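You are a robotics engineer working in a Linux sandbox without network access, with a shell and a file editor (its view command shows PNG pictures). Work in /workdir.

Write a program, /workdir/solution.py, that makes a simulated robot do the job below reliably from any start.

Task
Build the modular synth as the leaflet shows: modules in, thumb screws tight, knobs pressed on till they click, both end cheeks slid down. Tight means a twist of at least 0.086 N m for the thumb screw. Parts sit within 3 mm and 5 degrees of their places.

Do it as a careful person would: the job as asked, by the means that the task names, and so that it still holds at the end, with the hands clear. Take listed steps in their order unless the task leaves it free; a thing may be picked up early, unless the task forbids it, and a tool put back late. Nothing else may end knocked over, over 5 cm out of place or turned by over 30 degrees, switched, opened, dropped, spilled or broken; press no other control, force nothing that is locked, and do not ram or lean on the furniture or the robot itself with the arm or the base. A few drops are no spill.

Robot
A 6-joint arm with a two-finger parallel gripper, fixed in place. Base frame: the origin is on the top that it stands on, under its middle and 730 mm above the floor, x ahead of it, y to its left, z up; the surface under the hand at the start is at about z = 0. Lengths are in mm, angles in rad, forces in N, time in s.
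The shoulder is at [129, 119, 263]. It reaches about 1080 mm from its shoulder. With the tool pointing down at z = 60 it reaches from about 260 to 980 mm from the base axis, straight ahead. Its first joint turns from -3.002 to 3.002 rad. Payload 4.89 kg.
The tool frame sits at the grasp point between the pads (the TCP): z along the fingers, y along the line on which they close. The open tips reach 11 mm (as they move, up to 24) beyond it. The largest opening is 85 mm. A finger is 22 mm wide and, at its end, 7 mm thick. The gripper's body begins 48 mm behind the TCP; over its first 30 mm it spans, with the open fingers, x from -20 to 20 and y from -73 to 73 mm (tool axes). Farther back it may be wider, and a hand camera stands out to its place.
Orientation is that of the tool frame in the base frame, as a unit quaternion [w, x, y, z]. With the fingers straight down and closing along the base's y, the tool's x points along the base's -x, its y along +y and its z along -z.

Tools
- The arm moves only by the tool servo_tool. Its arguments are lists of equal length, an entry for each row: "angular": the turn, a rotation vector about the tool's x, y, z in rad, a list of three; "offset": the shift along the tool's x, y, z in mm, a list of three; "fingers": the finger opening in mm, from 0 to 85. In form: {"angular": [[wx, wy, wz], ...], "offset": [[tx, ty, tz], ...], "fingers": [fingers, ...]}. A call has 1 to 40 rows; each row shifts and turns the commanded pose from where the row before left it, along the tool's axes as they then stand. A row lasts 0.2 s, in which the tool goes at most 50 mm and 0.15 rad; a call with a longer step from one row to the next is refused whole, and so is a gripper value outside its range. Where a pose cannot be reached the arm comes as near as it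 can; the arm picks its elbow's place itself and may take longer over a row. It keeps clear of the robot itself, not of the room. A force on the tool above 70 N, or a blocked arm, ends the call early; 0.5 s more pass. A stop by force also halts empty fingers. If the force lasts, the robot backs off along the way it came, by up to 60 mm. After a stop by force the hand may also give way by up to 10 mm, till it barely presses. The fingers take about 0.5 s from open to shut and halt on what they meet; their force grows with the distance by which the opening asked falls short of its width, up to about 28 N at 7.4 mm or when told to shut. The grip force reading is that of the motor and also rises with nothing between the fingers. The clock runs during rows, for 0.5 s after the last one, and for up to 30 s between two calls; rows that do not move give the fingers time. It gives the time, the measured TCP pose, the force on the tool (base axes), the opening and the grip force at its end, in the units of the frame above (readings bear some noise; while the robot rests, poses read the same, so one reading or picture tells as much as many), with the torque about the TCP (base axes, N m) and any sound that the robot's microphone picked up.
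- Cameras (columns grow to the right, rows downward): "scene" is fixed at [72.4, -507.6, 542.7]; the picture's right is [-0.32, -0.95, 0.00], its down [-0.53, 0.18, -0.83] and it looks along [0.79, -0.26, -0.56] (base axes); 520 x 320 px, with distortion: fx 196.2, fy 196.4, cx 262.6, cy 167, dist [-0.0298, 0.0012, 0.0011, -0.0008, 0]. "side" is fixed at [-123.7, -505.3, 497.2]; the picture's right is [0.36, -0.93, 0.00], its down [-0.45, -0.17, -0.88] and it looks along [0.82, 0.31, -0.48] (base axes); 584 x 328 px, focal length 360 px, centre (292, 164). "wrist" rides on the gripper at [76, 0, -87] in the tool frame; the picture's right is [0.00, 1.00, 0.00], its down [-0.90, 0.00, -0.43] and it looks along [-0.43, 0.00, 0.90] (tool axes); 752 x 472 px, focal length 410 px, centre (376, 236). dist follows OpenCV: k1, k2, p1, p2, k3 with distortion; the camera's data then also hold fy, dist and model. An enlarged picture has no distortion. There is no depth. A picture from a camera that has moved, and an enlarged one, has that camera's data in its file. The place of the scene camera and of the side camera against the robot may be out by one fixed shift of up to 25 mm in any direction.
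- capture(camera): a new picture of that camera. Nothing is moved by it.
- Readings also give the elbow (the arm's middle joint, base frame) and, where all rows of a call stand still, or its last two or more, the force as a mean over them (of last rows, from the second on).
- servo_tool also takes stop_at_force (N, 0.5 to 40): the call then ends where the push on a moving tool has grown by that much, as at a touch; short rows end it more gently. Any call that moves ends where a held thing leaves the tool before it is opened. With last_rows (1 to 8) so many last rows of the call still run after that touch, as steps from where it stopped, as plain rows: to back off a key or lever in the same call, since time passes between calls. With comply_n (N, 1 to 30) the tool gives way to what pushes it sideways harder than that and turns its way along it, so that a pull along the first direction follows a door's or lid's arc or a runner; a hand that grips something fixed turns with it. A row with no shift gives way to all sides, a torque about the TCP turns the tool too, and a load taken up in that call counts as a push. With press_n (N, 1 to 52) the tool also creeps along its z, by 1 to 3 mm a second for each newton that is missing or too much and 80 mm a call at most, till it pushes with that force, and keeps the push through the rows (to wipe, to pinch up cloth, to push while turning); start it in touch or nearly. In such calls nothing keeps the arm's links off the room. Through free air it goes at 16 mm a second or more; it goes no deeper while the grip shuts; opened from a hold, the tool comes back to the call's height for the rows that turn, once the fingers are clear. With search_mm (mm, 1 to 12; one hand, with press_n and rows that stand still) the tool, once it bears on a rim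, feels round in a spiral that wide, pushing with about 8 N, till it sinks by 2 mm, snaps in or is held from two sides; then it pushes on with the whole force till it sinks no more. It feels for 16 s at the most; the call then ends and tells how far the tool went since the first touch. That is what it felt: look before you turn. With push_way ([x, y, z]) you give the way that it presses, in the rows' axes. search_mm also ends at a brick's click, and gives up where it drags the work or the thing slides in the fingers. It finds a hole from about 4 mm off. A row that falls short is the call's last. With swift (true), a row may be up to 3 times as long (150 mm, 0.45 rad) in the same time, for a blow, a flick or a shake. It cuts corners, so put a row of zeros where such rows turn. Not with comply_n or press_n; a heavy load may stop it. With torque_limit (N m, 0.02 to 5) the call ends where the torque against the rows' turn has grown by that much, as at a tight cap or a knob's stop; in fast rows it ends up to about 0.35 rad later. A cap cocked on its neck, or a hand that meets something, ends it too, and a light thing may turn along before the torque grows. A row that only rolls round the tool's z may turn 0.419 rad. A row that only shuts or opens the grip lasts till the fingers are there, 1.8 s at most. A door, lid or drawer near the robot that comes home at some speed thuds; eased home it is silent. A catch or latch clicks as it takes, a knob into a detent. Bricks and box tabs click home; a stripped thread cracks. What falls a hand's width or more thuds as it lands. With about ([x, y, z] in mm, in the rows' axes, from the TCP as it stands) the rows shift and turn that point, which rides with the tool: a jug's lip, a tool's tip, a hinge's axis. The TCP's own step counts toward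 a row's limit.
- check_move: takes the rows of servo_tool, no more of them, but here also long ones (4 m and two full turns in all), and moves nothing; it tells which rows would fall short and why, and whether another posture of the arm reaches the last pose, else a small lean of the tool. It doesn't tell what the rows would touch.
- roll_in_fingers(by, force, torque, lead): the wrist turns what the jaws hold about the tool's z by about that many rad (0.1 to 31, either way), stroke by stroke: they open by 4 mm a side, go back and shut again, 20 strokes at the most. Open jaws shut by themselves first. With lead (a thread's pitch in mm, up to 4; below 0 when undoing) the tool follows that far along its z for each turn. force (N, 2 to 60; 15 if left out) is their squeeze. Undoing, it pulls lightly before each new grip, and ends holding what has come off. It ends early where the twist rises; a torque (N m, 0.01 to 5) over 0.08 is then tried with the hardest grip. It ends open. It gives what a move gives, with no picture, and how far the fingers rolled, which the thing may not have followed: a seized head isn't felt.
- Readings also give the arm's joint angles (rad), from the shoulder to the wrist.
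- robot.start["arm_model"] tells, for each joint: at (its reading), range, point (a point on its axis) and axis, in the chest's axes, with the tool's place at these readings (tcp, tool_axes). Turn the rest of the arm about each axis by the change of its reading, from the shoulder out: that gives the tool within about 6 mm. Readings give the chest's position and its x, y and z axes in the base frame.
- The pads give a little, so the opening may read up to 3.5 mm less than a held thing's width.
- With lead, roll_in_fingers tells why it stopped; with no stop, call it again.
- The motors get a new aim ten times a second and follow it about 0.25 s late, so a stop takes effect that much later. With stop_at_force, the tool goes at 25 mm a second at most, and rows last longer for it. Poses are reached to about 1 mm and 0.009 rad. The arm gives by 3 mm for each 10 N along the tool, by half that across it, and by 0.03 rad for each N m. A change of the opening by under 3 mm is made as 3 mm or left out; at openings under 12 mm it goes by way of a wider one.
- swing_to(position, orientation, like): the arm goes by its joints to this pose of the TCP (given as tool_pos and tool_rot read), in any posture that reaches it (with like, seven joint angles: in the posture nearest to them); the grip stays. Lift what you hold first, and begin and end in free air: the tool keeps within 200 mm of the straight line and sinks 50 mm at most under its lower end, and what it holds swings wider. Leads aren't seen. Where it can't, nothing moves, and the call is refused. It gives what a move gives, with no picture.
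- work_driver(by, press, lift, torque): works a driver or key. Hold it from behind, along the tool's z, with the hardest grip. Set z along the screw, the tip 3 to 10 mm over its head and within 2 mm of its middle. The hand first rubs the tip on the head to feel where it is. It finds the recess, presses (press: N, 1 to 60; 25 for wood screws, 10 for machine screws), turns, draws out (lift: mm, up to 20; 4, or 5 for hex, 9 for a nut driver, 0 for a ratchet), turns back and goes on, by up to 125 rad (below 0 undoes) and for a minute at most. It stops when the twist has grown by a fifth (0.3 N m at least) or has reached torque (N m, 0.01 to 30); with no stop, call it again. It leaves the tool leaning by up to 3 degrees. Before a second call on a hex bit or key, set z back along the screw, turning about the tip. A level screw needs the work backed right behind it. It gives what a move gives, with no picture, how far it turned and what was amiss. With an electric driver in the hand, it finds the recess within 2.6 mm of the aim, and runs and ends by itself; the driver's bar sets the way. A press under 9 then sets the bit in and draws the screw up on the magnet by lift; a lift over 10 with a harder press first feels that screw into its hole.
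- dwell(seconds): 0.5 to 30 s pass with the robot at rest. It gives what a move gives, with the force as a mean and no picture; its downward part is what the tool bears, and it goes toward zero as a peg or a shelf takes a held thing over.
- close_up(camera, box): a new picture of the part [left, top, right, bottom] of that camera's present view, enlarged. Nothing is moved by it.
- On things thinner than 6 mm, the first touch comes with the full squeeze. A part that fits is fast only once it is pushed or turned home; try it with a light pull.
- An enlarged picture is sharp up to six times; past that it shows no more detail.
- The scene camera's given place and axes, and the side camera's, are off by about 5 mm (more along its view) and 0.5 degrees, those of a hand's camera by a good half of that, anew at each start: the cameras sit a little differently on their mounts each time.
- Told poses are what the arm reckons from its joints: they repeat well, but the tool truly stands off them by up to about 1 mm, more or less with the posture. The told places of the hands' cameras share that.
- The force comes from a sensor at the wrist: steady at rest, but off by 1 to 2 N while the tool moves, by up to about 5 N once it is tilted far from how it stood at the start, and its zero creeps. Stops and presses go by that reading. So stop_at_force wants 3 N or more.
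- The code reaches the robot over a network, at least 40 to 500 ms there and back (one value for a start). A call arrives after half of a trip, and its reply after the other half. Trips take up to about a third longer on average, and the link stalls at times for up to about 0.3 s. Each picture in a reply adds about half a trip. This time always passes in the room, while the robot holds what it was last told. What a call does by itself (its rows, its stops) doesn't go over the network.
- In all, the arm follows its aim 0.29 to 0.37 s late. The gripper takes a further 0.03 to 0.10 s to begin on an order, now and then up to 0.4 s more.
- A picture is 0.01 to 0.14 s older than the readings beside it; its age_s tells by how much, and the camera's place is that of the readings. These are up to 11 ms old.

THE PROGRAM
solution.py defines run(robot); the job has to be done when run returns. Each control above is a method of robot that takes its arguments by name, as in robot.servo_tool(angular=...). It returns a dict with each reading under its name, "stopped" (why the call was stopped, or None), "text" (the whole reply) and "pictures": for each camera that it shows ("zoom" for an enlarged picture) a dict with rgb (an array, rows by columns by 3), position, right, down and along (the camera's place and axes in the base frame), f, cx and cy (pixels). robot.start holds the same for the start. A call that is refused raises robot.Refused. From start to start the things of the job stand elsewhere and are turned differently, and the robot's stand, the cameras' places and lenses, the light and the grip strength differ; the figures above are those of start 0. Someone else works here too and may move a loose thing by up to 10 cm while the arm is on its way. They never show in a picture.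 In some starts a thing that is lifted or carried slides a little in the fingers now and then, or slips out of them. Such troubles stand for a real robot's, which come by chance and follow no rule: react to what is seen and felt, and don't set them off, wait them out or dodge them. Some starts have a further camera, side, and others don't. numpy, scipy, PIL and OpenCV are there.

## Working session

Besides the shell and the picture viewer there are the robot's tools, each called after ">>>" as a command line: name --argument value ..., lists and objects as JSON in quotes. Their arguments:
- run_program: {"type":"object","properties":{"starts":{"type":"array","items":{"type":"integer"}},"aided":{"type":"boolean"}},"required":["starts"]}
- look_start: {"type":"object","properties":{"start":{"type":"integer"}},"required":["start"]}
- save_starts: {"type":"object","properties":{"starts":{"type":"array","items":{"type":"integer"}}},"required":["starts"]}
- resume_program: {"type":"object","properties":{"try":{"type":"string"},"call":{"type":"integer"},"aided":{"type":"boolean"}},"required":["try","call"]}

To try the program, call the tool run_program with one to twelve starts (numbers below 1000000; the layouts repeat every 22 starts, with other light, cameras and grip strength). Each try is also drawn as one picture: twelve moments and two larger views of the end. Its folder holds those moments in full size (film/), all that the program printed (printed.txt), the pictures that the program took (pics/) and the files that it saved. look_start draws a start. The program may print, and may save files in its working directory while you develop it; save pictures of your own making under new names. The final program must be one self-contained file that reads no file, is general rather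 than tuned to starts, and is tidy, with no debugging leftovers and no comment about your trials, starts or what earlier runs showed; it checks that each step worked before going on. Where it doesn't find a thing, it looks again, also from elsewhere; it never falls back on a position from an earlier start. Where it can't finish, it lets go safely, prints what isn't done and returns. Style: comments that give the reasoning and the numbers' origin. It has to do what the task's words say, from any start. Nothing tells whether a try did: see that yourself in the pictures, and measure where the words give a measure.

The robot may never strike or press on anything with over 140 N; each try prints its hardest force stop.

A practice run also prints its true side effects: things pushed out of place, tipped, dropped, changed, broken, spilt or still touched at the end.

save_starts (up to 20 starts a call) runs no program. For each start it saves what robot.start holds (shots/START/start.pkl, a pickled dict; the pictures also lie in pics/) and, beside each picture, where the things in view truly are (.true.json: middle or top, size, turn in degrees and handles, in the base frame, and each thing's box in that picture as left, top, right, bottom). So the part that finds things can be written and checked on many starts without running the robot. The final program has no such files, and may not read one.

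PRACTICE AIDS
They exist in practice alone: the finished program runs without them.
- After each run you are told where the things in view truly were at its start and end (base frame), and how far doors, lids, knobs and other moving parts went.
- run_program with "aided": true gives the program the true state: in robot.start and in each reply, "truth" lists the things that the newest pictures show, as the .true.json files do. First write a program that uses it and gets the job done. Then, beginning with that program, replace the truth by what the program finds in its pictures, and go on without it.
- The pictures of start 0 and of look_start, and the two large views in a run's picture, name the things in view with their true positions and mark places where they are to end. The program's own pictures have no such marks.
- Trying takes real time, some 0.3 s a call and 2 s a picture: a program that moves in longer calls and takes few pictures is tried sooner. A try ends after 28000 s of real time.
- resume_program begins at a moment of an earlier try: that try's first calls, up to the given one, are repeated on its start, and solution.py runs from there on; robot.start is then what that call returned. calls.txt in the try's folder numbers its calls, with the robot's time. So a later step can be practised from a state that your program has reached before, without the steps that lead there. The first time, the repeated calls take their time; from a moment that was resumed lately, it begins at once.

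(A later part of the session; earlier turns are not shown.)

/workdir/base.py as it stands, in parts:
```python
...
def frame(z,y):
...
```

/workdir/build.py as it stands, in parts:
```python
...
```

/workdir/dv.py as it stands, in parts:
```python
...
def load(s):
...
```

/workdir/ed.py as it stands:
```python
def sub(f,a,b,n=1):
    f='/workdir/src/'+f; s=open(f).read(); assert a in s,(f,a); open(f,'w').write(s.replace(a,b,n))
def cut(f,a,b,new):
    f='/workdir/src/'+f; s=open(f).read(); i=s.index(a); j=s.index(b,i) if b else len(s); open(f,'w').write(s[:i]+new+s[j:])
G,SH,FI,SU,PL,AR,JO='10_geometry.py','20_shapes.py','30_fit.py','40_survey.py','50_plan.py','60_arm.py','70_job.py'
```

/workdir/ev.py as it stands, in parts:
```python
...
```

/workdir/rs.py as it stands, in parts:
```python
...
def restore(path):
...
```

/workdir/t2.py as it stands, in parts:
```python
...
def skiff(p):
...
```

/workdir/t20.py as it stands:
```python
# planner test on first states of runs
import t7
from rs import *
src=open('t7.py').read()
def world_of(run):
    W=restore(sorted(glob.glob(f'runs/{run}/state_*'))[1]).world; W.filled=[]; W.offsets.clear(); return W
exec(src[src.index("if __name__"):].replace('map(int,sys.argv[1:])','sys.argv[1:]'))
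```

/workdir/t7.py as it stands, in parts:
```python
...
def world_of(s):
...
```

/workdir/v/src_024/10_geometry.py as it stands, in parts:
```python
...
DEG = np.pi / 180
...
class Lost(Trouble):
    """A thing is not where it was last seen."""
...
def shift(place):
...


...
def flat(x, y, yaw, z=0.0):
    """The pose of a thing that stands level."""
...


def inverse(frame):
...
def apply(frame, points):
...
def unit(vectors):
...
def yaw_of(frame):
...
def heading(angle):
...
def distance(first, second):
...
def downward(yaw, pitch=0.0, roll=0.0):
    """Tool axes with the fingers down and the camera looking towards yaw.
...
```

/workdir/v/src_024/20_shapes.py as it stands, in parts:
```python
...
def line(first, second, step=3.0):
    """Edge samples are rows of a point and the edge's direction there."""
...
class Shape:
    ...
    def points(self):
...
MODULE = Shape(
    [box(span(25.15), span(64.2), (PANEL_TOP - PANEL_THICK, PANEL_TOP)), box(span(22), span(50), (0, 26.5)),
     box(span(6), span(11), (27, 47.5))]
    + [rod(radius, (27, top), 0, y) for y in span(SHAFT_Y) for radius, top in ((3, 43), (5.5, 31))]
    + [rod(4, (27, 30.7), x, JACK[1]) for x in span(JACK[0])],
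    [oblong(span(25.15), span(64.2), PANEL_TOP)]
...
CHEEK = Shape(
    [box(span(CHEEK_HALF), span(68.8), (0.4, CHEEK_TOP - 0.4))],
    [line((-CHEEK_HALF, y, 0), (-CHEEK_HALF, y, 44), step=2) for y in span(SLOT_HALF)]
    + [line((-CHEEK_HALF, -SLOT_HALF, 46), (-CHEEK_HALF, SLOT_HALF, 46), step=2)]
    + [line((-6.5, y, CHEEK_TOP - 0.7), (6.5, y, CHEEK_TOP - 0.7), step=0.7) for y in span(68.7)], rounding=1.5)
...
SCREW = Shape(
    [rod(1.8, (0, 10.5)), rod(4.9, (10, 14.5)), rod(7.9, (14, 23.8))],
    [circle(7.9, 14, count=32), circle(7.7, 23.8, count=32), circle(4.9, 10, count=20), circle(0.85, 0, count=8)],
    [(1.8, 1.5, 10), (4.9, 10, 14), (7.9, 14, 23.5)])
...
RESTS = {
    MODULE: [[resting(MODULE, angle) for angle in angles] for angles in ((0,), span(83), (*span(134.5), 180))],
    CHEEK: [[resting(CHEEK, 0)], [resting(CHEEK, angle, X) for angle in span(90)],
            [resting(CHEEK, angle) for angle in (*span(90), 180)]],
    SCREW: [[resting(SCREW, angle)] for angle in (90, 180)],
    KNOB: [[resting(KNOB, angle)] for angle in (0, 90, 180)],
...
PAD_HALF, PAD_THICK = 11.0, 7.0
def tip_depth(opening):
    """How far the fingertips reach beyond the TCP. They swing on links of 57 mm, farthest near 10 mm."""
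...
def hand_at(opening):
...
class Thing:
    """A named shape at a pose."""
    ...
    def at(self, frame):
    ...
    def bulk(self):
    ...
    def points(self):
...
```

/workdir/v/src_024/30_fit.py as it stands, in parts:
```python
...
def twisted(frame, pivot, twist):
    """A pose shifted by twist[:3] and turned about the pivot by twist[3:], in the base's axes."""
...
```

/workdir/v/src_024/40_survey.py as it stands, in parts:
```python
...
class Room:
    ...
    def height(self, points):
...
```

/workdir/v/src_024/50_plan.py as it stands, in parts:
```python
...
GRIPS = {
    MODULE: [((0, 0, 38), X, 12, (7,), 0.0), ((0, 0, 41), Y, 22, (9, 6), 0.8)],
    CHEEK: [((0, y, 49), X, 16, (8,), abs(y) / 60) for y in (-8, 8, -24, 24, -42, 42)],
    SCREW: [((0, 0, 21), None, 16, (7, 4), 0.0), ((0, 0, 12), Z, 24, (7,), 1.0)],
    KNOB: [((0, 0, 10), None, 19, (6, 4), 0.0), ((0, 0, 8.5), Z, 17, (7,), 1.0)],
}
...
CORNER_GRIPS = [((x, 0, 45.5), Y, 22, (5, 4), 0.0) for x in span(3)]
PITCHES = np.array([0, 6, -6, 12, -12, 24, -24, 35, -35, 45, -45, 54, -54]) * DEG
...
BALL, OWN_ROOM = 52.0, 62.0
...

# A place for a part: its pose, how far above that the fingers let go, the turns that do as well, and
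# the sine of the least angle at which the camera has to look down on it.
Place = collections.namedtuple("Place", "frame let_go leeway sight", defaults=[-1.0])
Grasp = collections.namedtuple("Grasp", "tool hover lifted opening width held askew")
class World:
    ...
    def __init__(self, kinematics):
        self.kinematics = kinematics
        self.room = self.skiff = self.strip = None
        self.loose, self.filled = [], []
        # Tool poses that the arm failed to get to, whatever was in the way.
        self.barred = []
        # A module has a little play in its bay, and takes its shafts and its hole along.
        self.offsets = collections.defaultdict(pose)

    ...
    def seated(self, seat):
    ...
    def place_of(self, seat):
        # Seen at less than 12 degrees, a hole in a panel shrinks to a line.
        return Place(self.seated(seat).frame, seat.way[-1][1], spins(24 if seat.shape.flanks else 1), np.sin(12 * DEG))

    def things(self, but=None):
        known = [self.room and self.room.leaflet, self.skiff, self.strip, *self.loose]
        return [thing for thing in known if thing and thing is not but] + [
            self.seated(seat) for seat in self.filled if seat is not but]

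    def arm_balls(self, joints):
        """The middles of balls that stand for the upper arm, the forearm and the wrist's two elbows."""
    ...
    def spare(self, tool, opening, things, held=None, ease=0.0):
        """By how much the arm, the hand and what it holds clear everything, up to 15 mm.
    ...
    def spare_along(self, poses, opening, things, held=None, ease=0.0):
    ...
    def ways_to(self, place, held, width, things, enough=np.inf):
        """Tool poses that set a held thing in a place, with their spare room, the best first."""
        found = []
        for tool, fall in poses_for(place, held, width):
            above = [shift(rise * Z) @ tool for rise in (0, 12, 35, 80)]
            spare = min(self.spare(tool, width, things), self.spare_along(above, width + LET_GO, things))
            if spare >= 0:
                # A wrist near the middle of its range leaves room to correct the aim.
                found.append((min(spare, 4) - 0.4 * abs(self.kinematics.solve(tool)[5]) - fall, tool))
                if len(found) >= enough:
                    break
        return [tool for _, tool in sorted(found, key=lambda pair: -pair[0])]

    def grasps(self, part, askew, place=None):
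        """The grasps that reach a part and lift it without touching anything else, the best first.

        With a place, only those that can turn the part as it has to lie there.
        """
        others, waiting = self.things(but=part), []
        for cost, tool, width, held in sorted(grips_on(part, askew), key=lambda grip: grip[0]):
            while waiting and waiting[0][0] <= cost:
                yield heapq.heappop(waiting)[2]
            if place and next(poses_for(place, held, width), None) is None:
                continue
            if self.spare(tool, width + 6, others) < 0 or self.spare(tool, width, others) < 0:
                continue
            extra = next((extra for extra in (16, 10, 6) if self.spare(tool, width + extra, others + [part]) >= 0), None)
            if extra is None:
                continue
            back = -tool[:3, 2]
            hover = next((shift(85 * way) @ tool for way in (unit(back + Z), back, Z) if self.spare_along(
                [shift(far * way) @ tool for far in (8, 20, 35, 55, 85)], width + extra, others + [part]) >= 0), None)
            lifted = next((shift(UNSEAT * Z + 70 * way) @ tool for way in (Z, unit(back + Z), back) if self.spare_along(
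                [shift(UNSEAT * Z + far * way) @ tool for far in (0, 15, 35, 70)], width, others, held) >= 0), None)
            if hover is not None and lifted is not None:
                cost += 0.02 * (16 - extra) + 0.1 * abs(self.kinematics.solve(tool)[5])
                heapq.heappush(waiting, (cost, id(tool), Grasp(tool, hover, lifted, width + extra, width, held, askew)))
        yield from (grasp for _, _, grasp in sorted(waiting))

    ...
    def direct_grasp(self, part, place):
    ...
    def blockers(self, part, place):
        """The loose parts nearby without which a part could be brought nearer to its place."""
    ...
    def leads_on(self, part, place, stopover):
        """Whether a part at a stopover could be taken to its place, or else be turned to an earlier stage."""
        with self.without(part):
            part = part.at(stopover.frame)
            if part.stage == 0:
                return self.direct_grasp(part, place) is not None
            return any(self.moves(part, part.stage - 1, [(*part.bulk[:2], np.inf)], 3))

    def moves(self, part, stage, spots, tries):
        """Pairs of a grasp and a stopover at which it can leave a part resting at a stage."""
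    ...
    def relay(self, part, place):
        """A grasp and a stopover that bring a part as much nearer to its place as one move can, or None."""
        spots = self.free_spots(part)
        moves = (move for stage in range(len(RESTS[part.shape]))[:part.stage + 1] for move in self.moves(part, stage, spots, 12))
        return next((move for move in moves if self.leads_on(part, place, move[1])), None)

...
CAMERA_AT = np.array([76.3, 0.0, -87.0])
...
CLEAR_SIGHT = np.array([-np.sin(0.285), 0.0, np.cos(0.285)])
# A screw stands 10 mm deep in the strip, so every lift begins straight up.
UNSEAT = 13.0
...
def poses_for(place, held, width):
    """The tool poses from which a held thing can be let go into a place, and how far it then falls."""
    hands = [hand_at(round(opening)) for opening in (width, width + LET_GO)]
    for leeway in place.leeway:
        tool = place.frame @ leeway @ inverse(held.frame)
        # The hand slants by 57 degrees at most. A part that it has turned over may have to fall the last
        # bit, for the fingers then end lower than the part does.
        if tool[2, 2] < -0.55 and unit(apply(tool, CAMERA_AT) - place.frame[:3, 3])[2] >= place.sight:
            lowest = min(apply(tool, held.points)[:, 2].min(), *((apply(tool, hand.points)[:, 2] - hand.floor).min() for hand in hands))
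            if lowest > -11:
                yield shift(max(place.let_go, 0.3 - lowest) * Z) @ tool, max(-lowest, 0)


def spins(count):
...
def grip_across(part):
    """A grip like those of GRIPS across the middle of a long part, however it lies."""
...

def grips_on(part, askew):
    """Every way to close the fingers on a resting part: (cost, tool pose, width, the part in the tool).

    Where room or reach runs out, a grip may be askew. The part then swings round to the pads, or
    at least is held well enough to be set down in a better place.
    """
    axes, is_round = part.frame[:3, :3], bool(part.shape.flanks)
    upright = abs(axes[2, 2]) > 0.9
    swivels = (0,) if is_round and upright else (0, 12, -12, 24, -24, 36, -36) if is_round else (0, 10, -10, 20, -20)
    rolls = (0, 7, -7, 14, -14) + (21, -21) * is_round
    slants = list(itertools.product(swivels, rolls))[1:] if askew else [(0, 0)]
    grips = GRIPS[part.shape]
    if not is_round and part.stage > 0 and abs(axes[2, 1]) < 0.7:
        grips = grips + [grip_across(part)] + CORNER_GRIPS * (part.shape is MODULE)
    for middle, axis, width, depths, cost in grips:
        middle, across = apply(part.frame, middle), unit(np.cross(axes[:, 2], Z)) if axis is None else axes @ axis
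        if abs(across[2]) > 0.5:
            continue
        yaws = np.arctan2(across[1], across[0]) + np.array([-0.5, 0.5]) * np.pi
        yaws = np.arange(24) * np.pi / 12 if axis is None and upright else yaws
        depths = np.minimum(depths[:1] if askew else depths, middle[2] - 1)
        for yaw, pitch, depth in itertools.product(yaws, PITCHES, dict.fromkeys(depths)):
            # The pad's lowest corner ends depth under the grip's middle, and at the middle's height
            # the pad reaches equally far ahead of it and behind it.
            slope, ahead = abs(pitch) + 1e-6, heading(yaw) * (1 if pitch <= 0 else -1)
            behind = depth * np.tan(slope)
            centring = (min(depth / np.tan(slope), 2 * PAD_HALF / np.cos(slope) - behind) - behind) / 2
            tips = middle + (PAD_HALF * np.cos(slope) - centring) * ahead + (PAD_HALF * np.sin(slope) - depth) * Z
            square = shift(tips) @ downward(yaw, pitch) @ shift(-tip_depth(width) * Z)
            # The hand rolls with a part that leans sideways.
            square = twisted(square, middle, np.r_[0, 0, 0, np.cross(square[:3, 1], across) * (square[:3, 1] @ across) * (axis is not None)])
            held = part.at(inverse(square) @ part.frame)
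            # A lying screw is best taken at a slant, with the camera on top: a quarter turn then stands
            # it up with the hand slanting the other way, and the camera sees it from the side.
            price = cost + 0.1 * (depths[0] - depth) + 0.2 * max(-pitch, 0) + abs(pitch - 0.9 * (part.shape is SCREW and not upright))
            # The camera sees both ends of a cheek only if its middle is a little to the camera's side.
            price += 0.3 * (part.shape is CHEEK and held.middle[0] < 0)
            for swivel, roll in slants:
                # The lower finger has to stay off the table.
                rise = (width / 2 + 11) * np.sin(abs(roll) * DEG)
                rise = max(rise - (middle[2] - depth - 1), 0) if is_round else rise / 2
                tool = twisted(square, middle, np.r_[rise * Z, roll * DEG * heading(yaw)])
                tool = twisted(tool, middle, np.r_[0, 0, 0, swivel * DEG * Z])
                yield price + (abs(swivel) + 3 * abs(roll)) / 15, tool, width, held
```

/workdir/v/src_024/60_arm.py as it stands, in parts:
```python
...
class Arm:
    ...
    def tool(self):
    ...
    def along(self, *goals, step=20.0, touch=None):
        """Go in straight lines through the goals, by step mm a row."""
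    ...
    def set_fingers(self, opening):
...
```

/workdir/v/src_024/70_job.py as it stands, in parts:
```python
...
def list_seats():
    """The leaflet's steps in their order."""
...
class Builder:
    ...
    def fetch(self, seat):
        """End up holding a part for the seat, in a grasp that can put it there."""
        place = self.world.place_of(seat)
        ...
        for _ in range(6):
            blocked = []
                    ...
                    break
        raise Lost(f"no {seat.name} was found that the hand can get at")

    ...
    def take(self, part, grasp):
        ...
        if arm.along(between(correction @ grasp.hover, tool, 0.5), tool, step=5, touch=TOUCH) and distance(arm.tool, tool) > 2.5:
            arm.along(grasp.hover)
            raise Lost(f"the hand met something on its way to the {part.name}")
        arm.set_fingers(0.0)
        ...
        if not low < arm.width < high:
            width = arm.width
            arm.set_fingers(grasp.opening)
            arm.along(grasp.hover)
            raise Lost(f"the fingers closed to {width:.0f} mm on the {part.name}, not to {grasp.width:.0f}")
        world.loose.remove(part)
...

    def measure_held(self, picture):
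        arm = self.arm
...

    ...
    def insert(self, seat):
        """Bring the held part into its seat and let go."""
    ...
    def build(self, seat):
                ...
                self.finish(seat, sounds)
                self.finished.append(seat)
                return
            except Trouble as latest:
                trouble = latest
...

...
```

```bash
cd /workdir && cat > /tmp/e.py <<'E'
from ed import *
sub(PL,'''# A place for a part: its pose, how far above that the fingers let go, the turns that do as well, and
# the sine of the least angle at which the camera has to look down on it.
Place = collections.namedtuple("Place", "frame let_go leeway sight", defaults=[-1.0])''','''# A place for a part: its pose, how far above that the fingers let go, the turns that do as well, and
# whether it is a seat, where the aim has to be measured and corrected.
Place = collections.namedtuple("Place", "frame let_go leeway is_seat", defaults=[False])''')
sub(PL,'''        # Seen at less than 12 degrees, a hole in a panel shrinks to a line.
        return Place(self.seated(seat).frame, seat.way[-1][1], spins(24 if seat.shape.flanks else 1), np.sin(12 * DEG))''','''        return Place(self.seated(seat).frame, seat.way[-1][1], spins(24 if seat.shape.flanks else 1), True)''')
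sub(PL,'''            if spare >= 0:
                # A wrist near the middle''','''            # An elbow that is bent by 0.5 rad keeps 25 mm of reach in hand.
            if spare >= 0 and self.kinematics.solve(tool)[2] > 0.5 * place.is_seat:
                # A wrist near the middle''')
sub(PL,'''        # The hand slants by 57 degrees at most. A part that it has turned over may have to fall the last
        # bit, for the fingers then end lower than the part does.
        if tool[2, 2] < -0.55 and unit(apply(tool, CAMERA_AT) - place.frame[:3, 3])[2] >= place.sight:
''','''        # Seen at less than 12 degrees, a hole in a panel shrinks to a line.
        if place.is_seat and unit(apply(tool, CAMERA_AT) - place.frame[:3, 3])[2] < np.sin(12 * DEG):
            continue
        # The hand slants by 57 degrees at most. A part that it has turned over may have to fall the last
        # bit, for the fingers then end lower than the part does.
        if tool[2, 2] < -0.55:
''')
cut(PL,'''            hover = next((shift(85 * way)''','''            lifted = next(''','''            spare, inward = max(((min(self.spare_along([shift(far * way) @ tool for far in APPROACH], width + extra, others + [part]), 2), way)
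                                 for way in (unit(back + Z), back, Z)), key=lambda pair: pair[0])
''')
sub(PL,'''            if hover is not None and lifted is not None:
                cost += 0.02 * (16 - extra) + 0.1 * abs(self.kinematics.solve(tool)[5])
''','''            if spare >= 0 and lifted is not None:
                # Neighbours are known to a millimetre or two, so a tight way in is a risk.
                cost += 0.4 * (2 - spare) + 0.02 * (16 - extra) + 0.1 * abs(self.kinematics.solve(tool)[5])
                hover = shift(APPROACH[-1] * inward) @ tool
''')
sub(PL,'''# A screw stands 10 mm deep''','''# The distances from a grasp at which the way in is checked. It begins at the last.
APPROACH = (3, 8, 14, 20, 27, 35, 44, 55, 70, 85)
# A screw stands 10 mm deep''')
sub(PL,'''            if part.stage == 0:
                return self.direct_grasp(part, place) is not None
''','''            if part.stage == 0:
                # It will come to rest a little off, one way or the other.
                slip = np.array([3, 3, 0, 0, 0, 5 * DEG])
                return all(self.direct_grasp(part.at(twisted(part.frame, part.bulk, side * slip)), place) for side in (-1, 1))
''')
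sub(PL,'''        return next((move for move in moves if self.leads_on(part, place, move[1])), None)''','''        return next((move for move in moves if distance(move[1].frame, part.frame) > 12 and self.leads_on(part, place, move[1])), None)''')
sub(JO,'''        raise Lost(f"no {seat.name} was found that the hand can get at")''','''        self.world.barred.clear()
        raise Lost(f"no {seat.name} was found that the hand can get at")''')
sub(JO,'''            arm.along(grasp.hover)
            raise Lost(f"the hand met something on its way to the {part.name}")''','''            self.back_out(grasp, f"the hand met something on its way to the {part.name}")''')
sub(JO,'''            width = arm.width
            arm.set_fingers(grasp.opening)
            arm.along(grasp.hover)
            raise Lost(f"the fingers closed to {width:.0f} mm on the {part.name}, not to {grasp.width:.0f}")''','''            self.back_out(grasp, f"the fingers closed to {arm.width:.0f} mm on the {part.name}, not to {grasp.width:.0f}")''')
sub(JO,'''    def measure_held(self''','''    def back_out(self, grasp, reason):
        """Give up a grasp, and see to it that the next one is different."""
        self.world.barred.append(grasp.tool)
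        self.arm.set_fingers(grasp.opening)
        self.arm.along(grasp.hover)
        raise Lost(reason)

    def measure_held(self''')
sub(JO,'''                self.finished.append(seat)
''','''                self.finished.append(seat)
                world.barred.clear()
''')
sub(PL,'''        # Tool poses that the arm failed to get to, whatever was in the way.''','''        # Tool poses that have failed in the present step, whatever the cause was.''')
E
./py /tmp/e.py && cat > t22.py <<'E'
# moved parts: offline planner test. t22.py seed n worlds...
from t7 import *
from rs import restore
import t7
def get(s):
    if s.isdigit(): return t7.world_of(int(s))
    W=restore(sorted(glob.glob(f'runs/{s}/state_*'))[1]).world; W.filled=[]; W.offsets.clear(); return W
def solve(W,part,seat,seats):
    place=W.place_of(seat); tag=''
    for k in range(6):
        g=W.direct_grasp(part,place)
        if g: return tag+'ok'
        p=part; plan=W.relay(p,place)
        if not plan:
            for o in W.blockers(part,place):
                st=next((x for x in seats if x.name==o.name and x not in W.filled),None); plan=st and W.relay(o,W.place_of(st))
                if plan: p=o; tag+='B'; break
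        if not plan: return tag+'FAIL'
        p.frame=plan[1].frame; tag+='a'*plan[0].askew+'>'
    return tag+'LOOP'
if __name__=='__main__':
  seed,n=int(sys.argv[1]),int(sys.argv[2]); seats=list_seats()
  for s in sys.argv[3:]:
    for it in range(n):
        rng=np.random.default_rng([seed,it,sum(map(ord,s))]); W=get(s); k=rng.choice(18,p=np.r_[[2]*8,[.5]*8,[3]*2]/26)
        for seat in seats[:k]:
            p=next((p for p in W.loose if p.name==seat.name),None); W.filled.append(seat)
            if p: W.loose.remove(p)
        seat=seats[k]; part=next((p for p in W.loose if p.name==seat.name),None)
        if part is None: continue
        if part.shape is SCREW: part.frame=flat(*part.bulk[:2],rng.uniform(0,6.3))@RESTS[SCREW][0][0]
        others=W.things(but=part); f0=part.frame; m0=part.bulk
        # slide it till it is close to something, or 100 mm
        for tr in range(40):
            d=heading(rng.uniform(0,6.3)); yaw=rng.uniform(-.8,.8); got=None
            for far in np.arange(100,20,-2.):
                c=part.at(twisted(f0,m0,np.r_[far*d,0,0,yaw])); pts=c.points
                gap,o=min(((min(o.gap(pts).min(),c.gap(o.points).min()),o.name) for o in others))
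                gap=min(gap,W.room.far-pts[:,0].max(),pts[:,1].min()-W.room.side,(pts[:,2]+.5-W.room.height(pts)).min()*100)
                if gap>.5: got=c; break
            if got and gap<12: break
        if not got: continue
        part.frame=got.frame; fr=part.frame.copy(); t0=time.time(); r=solve(W,part,seat,seats)
        print(s,it,seat.label,np.round(fr[:2,3]),f'gap {gap:.1f} to {o}',r,f'{time.time()-t0:.0f}s',flush=True)
        if 'ok' not in r: pickle.dump((s,k,fr,[(p.name,p.frame) for p in W.loose if p is not part]),open(f'data/hard_{s}_{seed}_{it}.pkl','wb'))
E
(timeout 560 ./py t22.py 1 5 0 1 2 3 4 5 6 > /tmp/a1.txt 2>&1 &  timeout 560 ./py t22.py 1 5 7 8 9 10 11 12 024_start43 > /tmp/a2.txt 2>&1; wait); cat /tmp/a1.txt /tmp/a2.txt
```

```text
0 0 right cheek [ 923. -449.] gap 1.0 to leaflet ok 0s
0 1 envelope module [ 268. -237.] gap 9.3 to white knob a>ok 7s
0 2 thumb screw of the oscillator [963.  38.] gap 50.0 to yellow knob ok 0s
0 3 thumb screw of the oscillator [878.  77.] gap 50.0 to yellow knob ok 0s
0 4 amplifier module [ 898. -342.] gap 0.7 to cheek B>ok 71s
1 0 front red knob [ 938. -509.] gap 1.0 to leaflet FAIL 2s
1 1 oscillator module [ 556. -187.] gap 0.6 to skiff ok 0s
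1 2 left cheek [ 334. -628.] gap 2.5 to leaflet a>ok 8s
1 3 thumb screw of the amplifier [ 707. -400.] gap 1.0 to strip ok 0s
1 4 envelope module [ 455. -301.] gap 1.3 to white knob ok 0s
2 0 filter module [ 905. -191.] gap 4.7 to blue knob ok 0s
2 1 left cheek [ 825. -321.] gap 3.9 to skiff ok 0s
2 2 amplifier module [ 826. -143.] gap 7.3 to screw ok 0s
2 3 rear red knob [ 506. -156.] gap 0.9 to white knob a>ok 16s
2 4 left cheek [ 789. -451.] gap 0.6 to leaflet ok 0s
3 0 thumb screw of the amplifier [ 771. -255.] gap 50.0 to red knob >ok 1s
3 1 thumb screw of the oscillator [ 879. -403.] gap 2.9 to blue knob a>ok 2s
3 2 thumb screw of the filter [ 395. -328.] gap 9.0 to yellow knob ok 0s
3 3 left cheek [ 888. -627.] gap 2.6 to leaflet FAIL 1s
3 4 oscillator module [ 423. -182.] gap 0.9 to envelope ok 0s
4 0 envelope module [ 311. -176.] gap 1.1 to screw ok 0s
4 1 amplifier module [ 807. -167.] gap 0.8 to skiff ok 0s
4 2 thumb screw of the amplifier [ 824. -399.] gap 3.1 to cheek B>>ok 14s
4 3 thumb screw of the filter [ 613. -179.] gap 1.1 to skiff FAIL 18s
4 4 envelope module [ 276. -214.] gap 11.5 to white knob a>ok 2s
5 0 filter module [983. -88.] gap 1.4 to blue knob a>ok 5s
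5 1 thumb screw of the amplifier [ 804. -581.] gap 11.9 to leaflet FAIL 2s
5 2 envelope module [ 329. -220.] gap 2.0 to blue knob ok 0s
5 3 left cheek [ 869. -433.] gap 2.0 to leaflet ok 0s
5 4 left cheek [ 873. -423.] gap 2.1 to leaflet ok 0s
6 0 envelope module [ 308. -360.] gap 1.8 to cheek ok 0s
6 1 thumb screw of the amplifier [ 829. -431.] gap 2.0 to cheek B>>ok 11s
6 2 oscillator module [ 388. -305.] gap 0.6 to skiff ok 0s
6 3 thumb screw of the amplifier [ 810. -413.] gap 0.5 to cheek Ba>>ok 16s
6 4 thumb screw of the amplifier [ 845. -436.] gap 1.5 to cheek B>ok 9s
7 0 amplifier module [ 769. -123.] gap 1.7 to skiff ok 0s
7 1 envelope module [ 340. -124.] gap 2.1 to red knob ok 0s
7 2 right cheek [ 493. -371.] gap 1.0 to skiff ok 0s
7 3 left cheek [ 861. -434.] gap 1.3 to leaflet ok 0s
7 4 front red knob [ 961. -384.] gap 1.8 to cheek B>ok 10s
8 0 right cheek [ 780. -438.] gap 2.2 to strip ok 0s
8 1 filter module [ 875. -157.] gap 0.6 to screw ok 0s
8 2 filter module [ 948. -258.] gap 1.7 to blue knob a>ok 2s
8 3 envelope module [ 412. -235.] gap 9.0 to red knob ok 0s
8 4 envelope module [ 412. -253.] gap 4.5 to red knob ok 0s
9 0 front blue knob [ 497. -264.] gap 0.9 to skiff ok 1s
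9 1 front yellow knob [ 290. -368.] gap 1.9 to cheek a>ok 8s
9 2 rear red knob [ 343. -335.] gap 0.9 to cheek Ba>ok 30s
9 3 rear white knob [ 672. -361.] gap 2.0 to strip ok 1s
9 4 envelope module [ 275. -229.] gap 1.8 to red knob a>ok 2s
10 0 envelope module [ 436. -178.] gap 1.9 to white knob ok 0s
10 1 thumb screw of the oscillator [ 711. -305.] gap 1.9 to skiff FAIL 8s
10 2 left cheek [ 543. -417.] gap 0.8 to leaflet ok 0s
10 3 thumb screw of the amplifier [ 602. -413.] gap 1.3 to leaflet B>a>ok 22s
10 4 thumb screw of the amplifier [ 573. -440.] gap 0.9 to leaflet a>ok 4s
11 0 right cheek [ 407. -440.] gap 1.9 to leaflet ok 0s
11 1 amplifier module [ 794. -243.] gap 2.2 to skiff ok 0s
11 2 oscillator module [ 440. -235.] gap 1.8 to white knob ok 0s
11 3 left cheek [ 853. -477.] gap 6.2 to leaflet ok 0s
11 4 thumb screw of the filter [ 752. -427.] gap 1.8 to leaflet a>ok 4s
12 0 front yellow knob [ 481. -435.] gap 1.2 to leaflet ok 0s
12 1 left cheek [ 924. -425.] gap 0.7 to leaflet a>ok 7s
12 2 thumb screw of the filter [ 548. -175.] gap 2.2 to skiff ok 0s
12 3 thumb screw of the amplifier [ 719. -202.] gap 2.1 to skiff >ok 2s
12 4 thumb screw of the filter [ 664. -140.] gap 8.1 to skiff a>ok 3s
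024_start43 0 left cheek [1025. -396.] gap 0.5 to leaflet a>ok 13s
024_start43 1 thumb screw of the amplifier [ 417. -148.] gap 7.7 to blue knob >ok 1s
024_start43 2 envelope module [ 401. -353.] gap 0.7 to cheek a>ok 5s
024_start43 3 thumb screw of the filter [ 837. -418.] gap 1.1 to screw a>ok 2s
024_start43 4 thumb screw of the filter [ 726. -490.] gap 2.1 to leaflet a>ok 3s
```

```bash
cd /workdir && cat > /tmp/e.py <<'E'
from ed import *
cut(PL,'def grips_on(',None,'''def grips_on(part, askew):
    """Every way to close the fingers on a resting part: (cost, tool pose, width, the part in the tool).

    Where room or reach runs out, a grip may be askew or off the pads' middle. The part then swings
    round to the pads, or at least is held well enough to be set down in a better place.
    """
    axes, is_round = part.frame[:3, :3], bool(part.shape.flanks)
    upright = abs(axes[2, 2]) > 0.9
    swivels = (0,) if is_round and upright else (0, 12, -12, 24, -24, 36, -36) if is_round else (0, 10, -10, 20, -20)
    rolls = (0, 7, -7, 14, -14) + (21, -21) * is_round
    # Swivel and roll in degrees, and a shift along the pads in mm.
    slants = [(0, 0, 0)]
    if askew:
        slants = [*itertools.product(swivels, rolls, [0]), *itertools.product(swivels, [0], (4.5, -4.5, 8, -8) * is_round)][1:]
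    grips = GRIPS[part.shape]
    if not is_round and part.stage > 0 and abs(axes[2, 1]) < 0.7:
        grips = grips + [grip_across(part)] + CORNER_GRIPS * (part.shape is MODULE)
    for middle, axis, width, depths, cost in grips:
        middle, across = apply(part.frame, middle), unit(np.cross(axes[:, 2], Z)) if axis is None else axes @ axis
        if abs(across[2]) > 0.5:
            continue
        yaws = np.arctan2(across[1], across[0]) + np.array([-0.5, 0.5]) * np.pi
        yaws = np.arange(24) * np.pi / 12 if axis is None and upright else yaws
        depths = np.minimum(depths[:1] if askew else depths, middle[2] - 1)
        for yaw, pitch, depth in itertools.product(yaws, PITCHES, dict.fromkeys(depths)):
            # The pad's lowest corner ends depth under the grip's middle, and at the middle's height
            # the pad reaches equally far ahead of it and behind it.
            slope, ahead = abs(pitch) + 1e-6, heading(yaw) * (1 if pitch <= 0 else -1)
            behind = depth * np.tan(slope)
            half = (min(depth / np.tan(slope), 2 * PAD_HALF / np.cos(slope) - behind) + behind) / 2
            tips = middle + (PAD_HALF * np.cos(slope) + behind - half) * ahead + (PAD_HALF * np.sin(slope) - depth) * Z
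            square = shift(tips) @ downward(yaw, pitch) @ shift(-tip_depth(width) * Z)
            # The hand rolls with a part that leans sideways.
            square = twisted(square, middle, np.r_[0, 0, 0, np.cross(square[:3, 1], across) * (square[:3, 1] @ across) * (axis is not None)])
            # A lying screw is best taken at a slant, with the camera on top: a quarter turn then stands
            # it up with the hand slanting the other way, and the camera sees it from the side.
            price = cost + 0.1 * (depths[0] - depth) + 0.2 * max(-pitch, 0) + abs(pitch - 0.9 * (part.shape is SCREW and not upright))
            # The camera sees both ends of a cheek only if its middle is a little to the camera's side.
            price += 0.3 * (part.shape is CHEEK and apply(inverse(square), part.middle)[0] < 0)
            for swivel, roll, aside in (slant for slant in slants if abs(slant[2]) < half - 2.5 or not slant[2]):
                shifted = shift(aside * ahead) @ square
                # The lower finger has to stay off the table.
                rise = (width / 2 + 11) * np.sin(abs(roll) * DEG)
                rise = max(rise - (middle[2] - depth - 1), 0) if is_round else rise / 2
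                tool = twisted(shifted, middle, np.r_[rise * Z, roll * DEG * heading(yaw)])
                tool = twisted(tool, middle, np.r_[0, 0, 0, swivel * DEG * Z])
                yield price + (abs(swivel) + 3 * abs(roll) + 3 * abs(aside)) / 15, tool, width, part.at(inverse(shifted) @ part.frame)
''')
E
./py /tmp/e.py && cat > t23.py <<'E'
# replay hard cases
from t22 import *
seats=list_seats()
def case(f):
    s,k,fr,loose=pickle.load(open(f,'rb')); W=get(s); W.filled=seats[:k]; seat=seats[k]
    W.loose=[Thing(n,SH(n),f) for n,f in loose]; part=Thing(seat.name,seat.shape,fr); W.loose.insert(0,part); return W,part,seat
if __name__=='__main__':
  for f in sys.argv[1:]:
    W,part,seat=case(f); t0=time.time(); p0=part.middle; print(f,seat.label,p0,solve(W,part,seat,seats),f'{time.time()-t0:.0f}s',flush=True)
E
./py t23.py data/hard_*; cat > t24.py <<'E'
from t22 import *
for run,st,k in (('024_start43','state_0235_build.pkl',7),('024_start38','state_0234_build.pkl',6)):
    b=restore(f'runs/{run}/{st}'); W=b.world; part=next(p for p in W.loose if p.name=='screw' and (k==6 or p.middle[1]<-430))
    if k==7: part.frame=flat(688.2,-436.6,-6.4*DEG)@RESTS[SCREW][0][0]; part.frame=shift(np.r_[(688.2,-436.6)-part.middle[:2],0])@part.frame
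    print(run,part.middle,W.strip.gap(part.points).min()); t0=time.time(); print(solve(W,part,b.seats[k],b.seats),part.middle,time.time()-t0)
E
./py t24.py
```

```text
data/hard_10_1_1.pkl thumb screw of the oscillator [ 719.65 -312.53    7.9 ] a>ok 7s
data/hard_1_1_0.pkl front red knob [ 938.36 -509.18    8.5 ] FAIL 2s
data/hard_3_1_3.pkl left cheek [ 887.65 -626.68   28.  ] FAIL 1s
data/hard_4_1_3.pkl thumb screw of the filter [ 619.55 -169.16    7.9 ] FAIL 28s
data/hard_5_1_1.pkl thumb screw of the amplifier [ 794.28 -588.61    7.9 ] FAIL 2s
024_start43 [ 688.2 -436.6    7.9] 1.4151884358534623
a>ok [625.42 -40.35   7.9 ] 7.416924476623535
024_start38 [ 952.9  -367.17    7.9 ] 237.7377520602792
>ok [440.73 -54.62   7.9 ] 1.6768124103546143
```

```bash
cd /workdir && cat > t25.py <<'E'
from t23 import *
def detail(W,part,tool,width,others):
    h=hand_at(round(width)); pts=apply(tool,h.points); j=W.kinematics.solve(tool); u,f,w=W.arm_balls(j); b=np.vstack([f,w]); r=[]
    for L in others:
        g=L.gap(pts)-h.room; gb=L.gap(b)-BALL; r+=[(g.min(),f'{L.name} hand {h.points[g.argmin()]}'),(gb.min(),f'{L.name} ball {gb.argmin()}')]
    r+=[((pts[:,2]-h.floor).min(),'floor'),((pts[:,2]-W.room.height(pts)-h.room).min(),'clutter'),((pts[:,1]-W.room.side-3-h.room).min(),'side hand'),((b[:,1]-W.room.side-3-BALL).min(),'side ball'),((W.room.far-pts[:,0]-3-h.room).min(),'far hand'),((W.room.far-b[:,0]-3-BALL).min(),'far ball')]
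    return min(r)
for f in sys.argv[1:]:
    W,part,seat=case(f); others=W.things(but=part); res=[]
    print(f,part.middle,part.frame[:3,2],'leaflet',W.room.leaflet.frame[:3,3],np.degrees(yaw_of(W.room.leaflet.frame)),'side',W.room.side,'in skiff',apply(inverse(W.skiff.frame),part.middle),W.skiff.frame[:3,:3].T@part.frame[:3,2])
    for askew in (0,1):
        for cost,tool,width,held in grips_on(part,askew):
            if W.kinematics.solve(tool) is not None: res.append((*detail(W,part,tool,width+6,others),askew,width,tool,cost))
    res.sort(key=lambda r:-r[0]); print(len(res),'reachable')
    for r in res[:4]: print('  ',round(r[0],1),r[1],r[2],r[3],r[4][:3,2],round(r[5],1),'own',round(W.spare(r[4],r[3]+6,others+[part]),1))
E
./py t25.py data/hard_1_1_0.pkl data/hard_3_1_3.pkl data/hard_4_1_3.pkl data/hard_5_1_1.pkl
```

```text
data/hard_1_1_0.pkl [ 938.36 -509.18    8.5 ] [0. 0. 1.] leaflet [ 717.91 -498.32    0.  ] 0.0 side -696.0 in skiff [  78.68 -438.15    9.28] [-0.  0.  1.]
326 reachable
   -2.3 leaflet hand [  6.6  -16.    23.49] 1 19 [ 0.35 -0.21 -0.91] 4.5 own -2.3
   -2.6 leaflet hand [-11.  -19.5  18.8] 1 19 [ 0.39 -0.1  -0.91] 4.4 own -2.6
   -2.7 leaflet hand [ 6.6  12.5  14.12] 1 19 [ 0.21 -0.48 -0.85] 4.6 own -2.7
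   -2.7 leaflet hand [ -6.6  -12.5   14.12] 1 19 [ 0.21 -0.48 -0.85] 4.7 own -2.7
data/hard_3_1_3.pkl [ 887.65 -626.68   28.  ] [0. 0. 1.] leaflet [ 663.32 -496.37    0.  ] 0.0 side -696.0 in skiff [424.27 396.46  27.07] [0. 0. 1.]
0 reachable
data/hard_4_1_3.pkl [ 619.55 -169.16    7.9 ] [0.59 0.81 0.  ] leaflet [ 610.34 -447.14    0.  ] 0.0 side -646.0 in skiff [ 22.48 -80.6    8.07] [-0.57 -0.82  0.  ]
3227 reachable
   1.3 clutter 1 16 [-0.36  0.   -0.93] 7.5 own -0.2
   1.3 clutter 1 16 [-0.36  0.   -0.93] 7.5 own -0.2
   1.3 clutter 1 16 [ 0.33 -0.18 -0.93] 6.6 own -1.8
   1.3 clutter 1 16 [-0.36 -0.1  -0.93] 7.4 own 0.1
data/hard_5_1_1.pkl [ 794.28 -588.61    7.9 ] [-0.79 -0.61  0.  ] leaflet [ 610.26 -446.18    0.  ] 0.0 side -646.0 in skiff [ -79.55 -491.11   10.44] [-0.99 -0.17  0.  ]
1255 reachable
   -41.5 leaflet hand [ 46.5 -13.  -83. ] 1 24 [-0.1  -0.34 -0.93] 8.5 own -41.5
   -42.2 leaflet hand [ 31.62 -21.08 -78.  ] 1 24 [-0.08 -0.36 -0.93] 7.8 own -42.2
   -42.2 leaflet hand [-36.  20. -82.] 1 24 [-0.08 -0.36 -0.93] 7.6 own -42.2
   -44.0 leaflet hand [ 20.   -40.   -82.75] 1 24 [-0.08 -0.25 -0.96] 5.6 own -44.0
```

```bash
cd /workdir && (timeout 570 ./py t7.py 0 1 2 3 4 5 6 7 8 9 10 11 12 > /tmp/a1.txt 2>&1 &  timeout 570 ./py t20.py 024_start35 024_start36 024_start37 024_start38 024_start39 024_start40 024_start41 024_start42 024_start43 > /tmp/a2.txt 2>&1; wait); cat /tmp/a1.txt /tmp/a2.txt
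```

```text
0 osc:0 fil:6 env:0 amp:0 scr:54 scr:12e>54 scr:45>54 scr:35 red:0 red:6 yel:0 yel:0 blu:6 blu:25a>0(4s) whi:24 whi:0 che:0 che:0 14
1 osc:0 fil:37a>0 env:0 amp:0 scr:35 scr:45 scr:24e>54 scr:54 red:0 red:40a>0(4s) yel:0 yel:0 blu:0 blu:0 whi:0 whi:0 che:0 che:24 18
2 osc:0 fil:54 env:24 amp:0 scr:6ae>54 scr:45 scr:35>54 scr:45 red:0 red:0 yel:0 yel:0 blu:0 blu:0 whi:36a>0(5s) whi:0 che:0 che:0 19
3 osc:0 fil:24 env:0 amp:0 scr:35 scr:45 scr:6>54 scr:45>54 red:0 red:0 yel:0 yel:35 blu:6 blu:0 whi:45 whi:0 che:45a>0 che:0 13
4 osc:0 fil:0 env:0 amp:0 scr:54 scr:35>54 scr:54>54 scr:45a>54 red:0 red:0 yel:24 yel:0 blu:24 blu:0 whi:0 whi:0 che:0 che:0 14
5 osc:0 fil:12a>0 env:0 amp:0 scr:35 scr:45 scr:24>54 scr:24ae>54 red:0 red:24 yel:0 yel:24 blu:0 blu:0 whi:0 whi:0 che:6 che:0 16
6 osc:0 fil:35a>0 env:35a>0 amp:0 scr:24>54 scr:24e>54 scr:54>54 scr:35>54 red:35 red:0 yel:0 yel:0 blu:0 blu:0 whi:0 whi:0 che:0 che:0 22
7 osc:0 fil:0 env:0 amp:0 scr:35a>54 scr:45 scr:45 scr:24>54 red:0 red:37a>0(4s) yel:0 yel:0 blu:0 blu:12 whi:0 whi:0 che:12 che:0 18
8 osc:0 fil:12 env:6 amp:0 scr:24>35 scr:54 scr:45>35 scr:35>35 red:0 red:35 yel:24 yel:0 blu:0 blu:0 whi:0 whi:0 che:0 che:0 12
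9 osc:0 fil:0 env:45a>0 amp:0 scr:0 scr:24>45 scr:24>45 scr:24>45 red:12 red:6 yel:0 yel:24 blu:6 blu:0 whi:0 whi:6 che:0 che:0 15
10 osc:0 fil:24 env:0 amp:35 scr:0 scr:45>54 scr:54>54 scr:12e>54 red:0 red:0 yel:0 yel:35 blu:0 blu:0 whi:0 whi:0 che:0 che:0 16
11 osc:0 fil:0 env:35 amp:0 scr:54 scr:35>54 scr:35 scr:35e>54 red:0 red:24 yel:0 yel:0 blu:24 blu:6 whi:0 whi:24 che:0 che:0 11
12 osc:0 fil:0 env:54a>0 amp:0 scr:0>54 scr:54 scr:54 scr:35>54 red:35 red:0 yel:0 yel:0 blu:12 blu:6 whi:24 whi:0 che:0 che:0 13
024_start35 osc:none fil:12 env:6 amp:0 scr:54>54 scr:35>54 scr:54 scr:45e>54 red:24 red:0 yel:0 yel:0 blu:0 blu:0 whi:0 whi:0 che:35a>0 che:0 15
024_start36 osc:none fil:0 env:45a>0 amp:0 scr:35 scr:24>54 scr:45 scr:24>54 red:24 red:24 yel:0 yel:0 blu:0 blu:14a>0(8s) whi:6 whi:24 che:0 che:0 20
024_start37 osc:none fil:0 env:0 amp:0 scr:54 scr:12e>54 scr:45e>54 scr:6e>54(4s) red:12 red:12 yel:12 yel:0 blu:24 blu:0 whi:0 whi:0 che:0 che:0 15
024_start38 osc:none fil:6 env:54 amp:0 scr:12>54 scr:35>54 scr:54>54 scr:54>54 red:6 red:0 yel:0 yel:37a>0(4s) blu:0 blu:0 whi:0 whi:6 che:0 che:0 20
024_start39 osc:none fil:14a>0 env:35a>24 amp:0 scr:45>54 scr:54 scr:24e>54 scr:54 red:0 red:24 yel:0 yel:0 blu:0 blu:24 whi:35 whi:0 che:0 che:0 15
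024_start40 osc:none fil:0 env:0 amp:0 scr:45>54 scr:54e>54 scr:24>54 scr:35e>54 red:0 red:0 yel:6 yel:0 blu:0 blu:6 whi:0 whi:6 che:0 che:0 14
024_start41 osc:none fil:0 env:54 amp:0 scr:35 scr:12>54 scr:54 scr:45 red:0 red:12 yel:0 yel:22a>0(6s) blu:0 blu:0 whi:6 whi:24 che:6 che:6 15
024_start42 osc:none fil:0 env:45 amp:0 scr:35 scr:45 scr:24>54 scr:24>54 red:0 red:0 yel:0 yel:0 blu:0 blu:0 whi:0 whi:12 che:0 che:0 14
024_start43 osc:none fil:6 env:0 amp:0 scr:0 scr:35e>54 scr:24>54 scr:54>54 red:0 red:6 yel:24 yel:0 blu:0 blu:6 whi:0 whi:0 che:24 che:0 16
```

```bash
cd /workdir && python build.py state=runs/024_start43/state_0235_build.pkl only=8 && ls runs/024_start40/state* && grep -n '!!!' runs/024_start40/log.txt | head -5 | cut -c1-150
```

```text
runs/024_start40/state_0000_build.pkl
runs/024_start40/state_0049_build.pkl
runs/024_start40/state_0067_build.pkl
runs/024_start40/state_0085_build.pkl
runs/024_start40/state_0103_build.pkl
runs/024_start40/state_0141_build.pkl
runs/024_start40/state_0254_build.pkl
runs/024_start40/state_0320_build.pkl
339: 156 p52     508     !!! Lost the screw is no longer where it was
404: 196 p66     613    !!! Lost the screw left the fingers
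539: 260 p86     926      !!! Lost the hand met something on its way to the screw
674: 326 p107   1240      !!! Lost the hand met something on its way to the screw
711: 353 p119   1300      !!! Lost the hand met something on its way to the screw
```

>>> resume_program --try "024_start43" --call 235 --aided true

```text
start 43: the program ran to its end; ended at 1260 s after 44 calls; force stops 0; side effects: none; picture: runs/025_start43/film.png
truly, at the start (base frame, mm): synth skiff middle [684.0, -283.0, 30.0], turned 179.0 degrees; oscillator module middle [492.0, -325.0, 24.0], turned 15.0 degrees; filter module middle [997.0, -114.0, 24.0], turned 113.0 degrees; envelope module middle [375.0, -318.0, 24.0], turned -13.0 degrees; amplifier module middle [883.0, -287.0, 24.0], turned -176.0 degrees; wooden end cheek middle [953.0, -409.0, 28.0], turned -74.0 degrees; wooden end cheek middle [404.0, -434.0, 28.0], turned -103.0 degrees; thumb screw middle [740.0, -467.0, 8.0], turned 5.0 degrees; thumb screw middle [842.0, -428.0, 8.0], turned 54.0 degrees; thumb screw middle [634.0, -413.0, 20.0], turned 2.0 degrees; thumb screw middle [353.0, -195.0, 8.0], turned 177.0 degrees; red knob middle [766.0, -144.0, 9.0], turned 152.0 degrees; red knob middle [297.0, -447.0, 9.0], turned -41.0 degrees; yellow knob middle [1004.0, -262.0, 9.0], turned -83.0 degrees; yellow knob middle [656.0, -175.0, 9.0], turned 19.0 degrees; blue knob middle [942.0, -315.0, 9.0], turned 68.0 degrees
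truly, at the end (base frame, mm): synth skiff middle [682.0, -284.0, 30.0], turned 178.0 degrees; oscillator module middle [760.0, -287.0, 50.0], turned 178.0 degrees; filter module middle [709.0, -285.0, 50.0], turned 178.0 degrees; envelope module middle [657.0, -283.0, 50.0], turned 178.0 degrees; amplifier module middle [606.0, -282.0, 50.0], turned 178.0 degrees; wooden end cheek middle [953.0, -409.0, 28.0], turned -74.0 degrees; wooden end cheek middle [404.0, -434.0, 28.0], turned -103.0 degrees; thumb screw middle [604.0, -341.0, 56.0], turned 155.0 degrees; thumb screw middle [706.0, -344.0, 56.0], turned -143.0 degrees; thumb screw middle [758.0, -345.0, 56.0], turned -22.0 degrees; thumb screw middle [655.0, -342.0, 56.0], turned -142.0 degrees; red knob middle [766.0, -144.0, 9.0], turned 152.0 degrees; red knob middle [297.0, -447.0, 9.0], turned -41.0 degrees; yellow knob middle [1004.0, -262.0, 9.0], turned -83.0 degrees; yellow knob middle [656.0, -175.0, 9.0], turned 19.0 degrees; blue knob middle [942.0, -315.0, 9.0], turned 68.0 degrees
The synth is built.
calls 44 pics 11 t 1260 real 470 cpu 13 from 21:32
```

```bash
cd /workdir && python build.py state=runs/024_start40/state_0320_build.pkl only=8; grep 'take <\|!!!\|n3 f ' runs/025_start43/log.txt | cut -c1-170 | head
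```

```text
   2 p1      996     take <screw [ 688.1 -436.6    7.9] yaw -6.5 z[0.99, -0.11, 0.0]> grasp(tilt 12 w24 o40 askew True)
   6 p2     1015      ~servo n3 f -> [687.4, -448.7, 26.8] w24.2 F[0.0, 1.6, 0.5] 
  10 p2     1030       ~servo n3 f -> [626.4, -40.4, 30.4] w32.8 F[0.0, 1.3, 0.0] 
  13 p3     1036    take <screw [626.6 -39.8   7.9] yaw 178.5 z[-1.0, 0.03, 0.0]> grasp(tilt 54 w16 o32 askew False)
  17 p4     1051     ~servo n3 f -> [607.7, -39.3, 24.3] w16.0 F[-0.8, 1.3, -0.5] 
  27 p6     1076     ~servo n3 f -> [604.3, -357.8, 78.4] w24.2 F[1.6, 1.1, 1.1] 
```

>>> resume_program --try "024_start40" --call 320 --aided true

```text
start 40: the program ran to its end; ended at 1622 s after 107 calls; force stops 0; side effects: none; picture: runs/026_start40/film.png
truly, at the start (base frame, mm): synth skiff middle [610.0, -233.0, 30.0], turned 180.0 degrees; oscillator module middle [518.0, -63.0, 24.0], turned -22.0 degrees; filter module middle [771.0, -12.0, 24.0], turned -144.0 degrees; envelope module middle [407.0, -150.0, 24.0], turned -4.0 degrees; amplifier module middle [869.0, -292.0, 24.0], turned -168.0 degrees; wooden end cheek middle [819.0, -401.0, 28.0], turned -95.0 degrees; wooden end cheek middle [382.0, -324.0, 28.0], turned 5.0 degrees; thumb screw middle [768.0, -133.0, 8.0], turned -107.0 degrees; thumb screw middle [914.0, -509.0, 8.0], turned 18.0 degrees; thumb screw middle [663.0, -127.0, 8.0], turned 177.0 degrees; thumb screw middle [444.0, -322.0, 8.0], turned 16.0 degrees; red knob middle [775.0, -198.0, 9.0], turned -166.0 degrees; red knob middle [356.0, -429.0, 9.0], turned 8.0 degrees; yellow knob middle [668.0, -419.0, 9.0], turned 148.0 degrees; yellow knob middle [309.0, -367.0, 9.0], turned 76.0 degrees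; blue knob middle [776.0, -262.0, 9.0], turned -14.0 degrees
truly, at the end (base frame, mm): synth skiff middle [609.0, -233.0, 30.0], turned 179.0 degrees; oscillator module middle [687.0, -234.0, 50.0], turned 179.0 degrees; filter module middle [636.0, -234.0, 50.0], turned 179.0 degrees; envelope module middle [584.0, -233.0, 50.0], turned 179.0 degrees; amplifier module middle [533.0, -233.0, 50.0], turned 179.0 degrees; wooden end cheek middle [819.0, -401.0, 28.0], turned -95.0 degrees; wooden end cheek middle [382.0, -324.0, 28.0], turned 5.0 degrees; thumb screw middle [686.0, -293.0, 56.0], turned -116.0 degrees; thumb screw middle [583.0, -292.0, 56.0], turned -82.0 degrees; thumb screw middle [532.0, -291.0, 56.0], turned 31.0 degrees; thumb screw middle [634.0, -292.0, 56.0], turned -101.0 degrees; red knob middle [775.0, -198.0, 9.0], turned -166.0 degrees; red knob middle [356.0, -429.0, 9.0], turned 8.0 degrees; yellow knob middle [668.0, -419.0, 9.0], turned 148.0 degrees; yellow knob middle [309.0, -367.0, 9.0], turned 76.0 degrees; blue knob middle [776.0, -262.0, 9.0], turned -14.0 degrees
thumb screw of the amplifier: the hand met something on its way to the screw
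thumb screw of the amplifier: the hand met something on its way to the screw
The synth is built.
calls 107 pics 36 t 1622 real 637 cpu 27 from 22:12
```

```bash
cd /workdir; grep -A5 'take <' runs/026_start40/log.txt | grep -v 'merit\|inspect' | cut -c1-190 | head -32; grep -B3 '!!! Lost the hand' runs/024_start40/log.txt | head -4 | cut -c1-200; ./py ev.py 026_start40 1,2,13,14,26 3 400 nocrop
```

```text
   2 p1     1228     take <screw [ 568.5 -147.    11.9] yaw 180.0> grasp(tilt 54 w16 o32 askew False)
   3 p1     1236      ~servo n23 f -> [555.2, -98.3, 99.8] w31.9 F[0.0, 3.1, -0.9] 
   5 p2     1241      ~servo n19 f4.0 -> [565.6, -134.9, 26.2] w31.9 F[0.2, 4.1, -1.2] stopped in row 19: the force on the tool changed by as much as was ask
   5 p2     1241      back_out grasp(tilt 54 w16 o32 askew False) the hand met something on its way to the screw
   6 p2     1242       ~servo n3 f -> [565.6, -134.9, 26.4] w31.9 F[0.0, 3.9, -1.1] 
--
  30 p13    1287     take <screw [ 568.5 -146.9   11.9] yaw 180.0> grasp(tilt 54 w16 o32 askew False)
  31 p13    1294      ~servo n18 f -> [571.1, -135.3, 108.6] w32.4 F[0.0, 2.6, -1.8] 
  33 p14    1297      ~servo n19 f4.0 -> [570.4, -135.2, 56.7] w32.4 F[-0.1, 3.0, -1.8] stopped in row 13: the force on the tool changed by as much as was ask
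  33 p14    1297      back_out grasp(tilt 54 w16 o32 askew False) the hand met something on its way to the screw
  34 p14    1299       ~servo n3 f -> [570.6, -136.1, 57.8] w32.4 F[0.1, 2.8, -2.1] 
--
  58 p25    1342     take <screw [ 568.9 -146.9   11.9] yaw 180.0> grasp(tilt 54 w16 o32 askew False)
  59 p25    1349      ~servo n20 f -> [569.2, -96.2, 99.8] w31.9 F[0.3, 3.3, -0.7] 
  61 p26    1354      ~servo n19 f4.0 -> [568.4, -136.4, 23.8] w31.9 F[0.1, 2.4, -1.1] 
  62 p26    1356      ~servo n3 f -> [568.4, -136.3, 23.9] w15.6 F[-0.4, 2.4, -0.3] 
  63 p26    1358      ~servo n9 f -> [568.1, -135.5, 107.2] w15.6 F[0.0, 2.9, -1.6] 
--
  70 p27    1382    take <screw [622.8   4.    7.9] yaw -135.8 z[-0.72, -0.7, 0.0]> grasp(tilt 54 w16 o32 askew False)
  71 p27    1389     ~servo n24 f -> [580.5, -36.9, 99.3] w32.4 F[0.5, 0.5, 0.1] 
  73 p28    1394     ~servo n19 f4.0 -> [609.8, -10.8, 23.9] w32.4 F[-0.3, -0.1, 0.1] 
  74 p28    1396     ~servo n3 f -> [609.8, -10.9, 23.9] w15.6 F[0.4, -0.4, 0.6] 
  75 p28    1398     ~servo n9 f -> [609.9, -10.4, 107.1] w15.6 F[0.0, -0.3, -0.1] 
 258 p86     922      merit 0.64 in take
 259 p86     925      ~servo n19 f4.0 -> [571.6, -135.7, 57.4] w31.9 F[0.8, 3.5, -1.6] stopped in row 13: the force on the tool changed by as much as was ask
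 260 p86     926      ~servo n4 f -> [571.6, -136.4, 109.6] w31.9 F[0.3, 2.6, -2.2] 
 260 p86     926      !!! Lost the hand met something on its way to the screw
```

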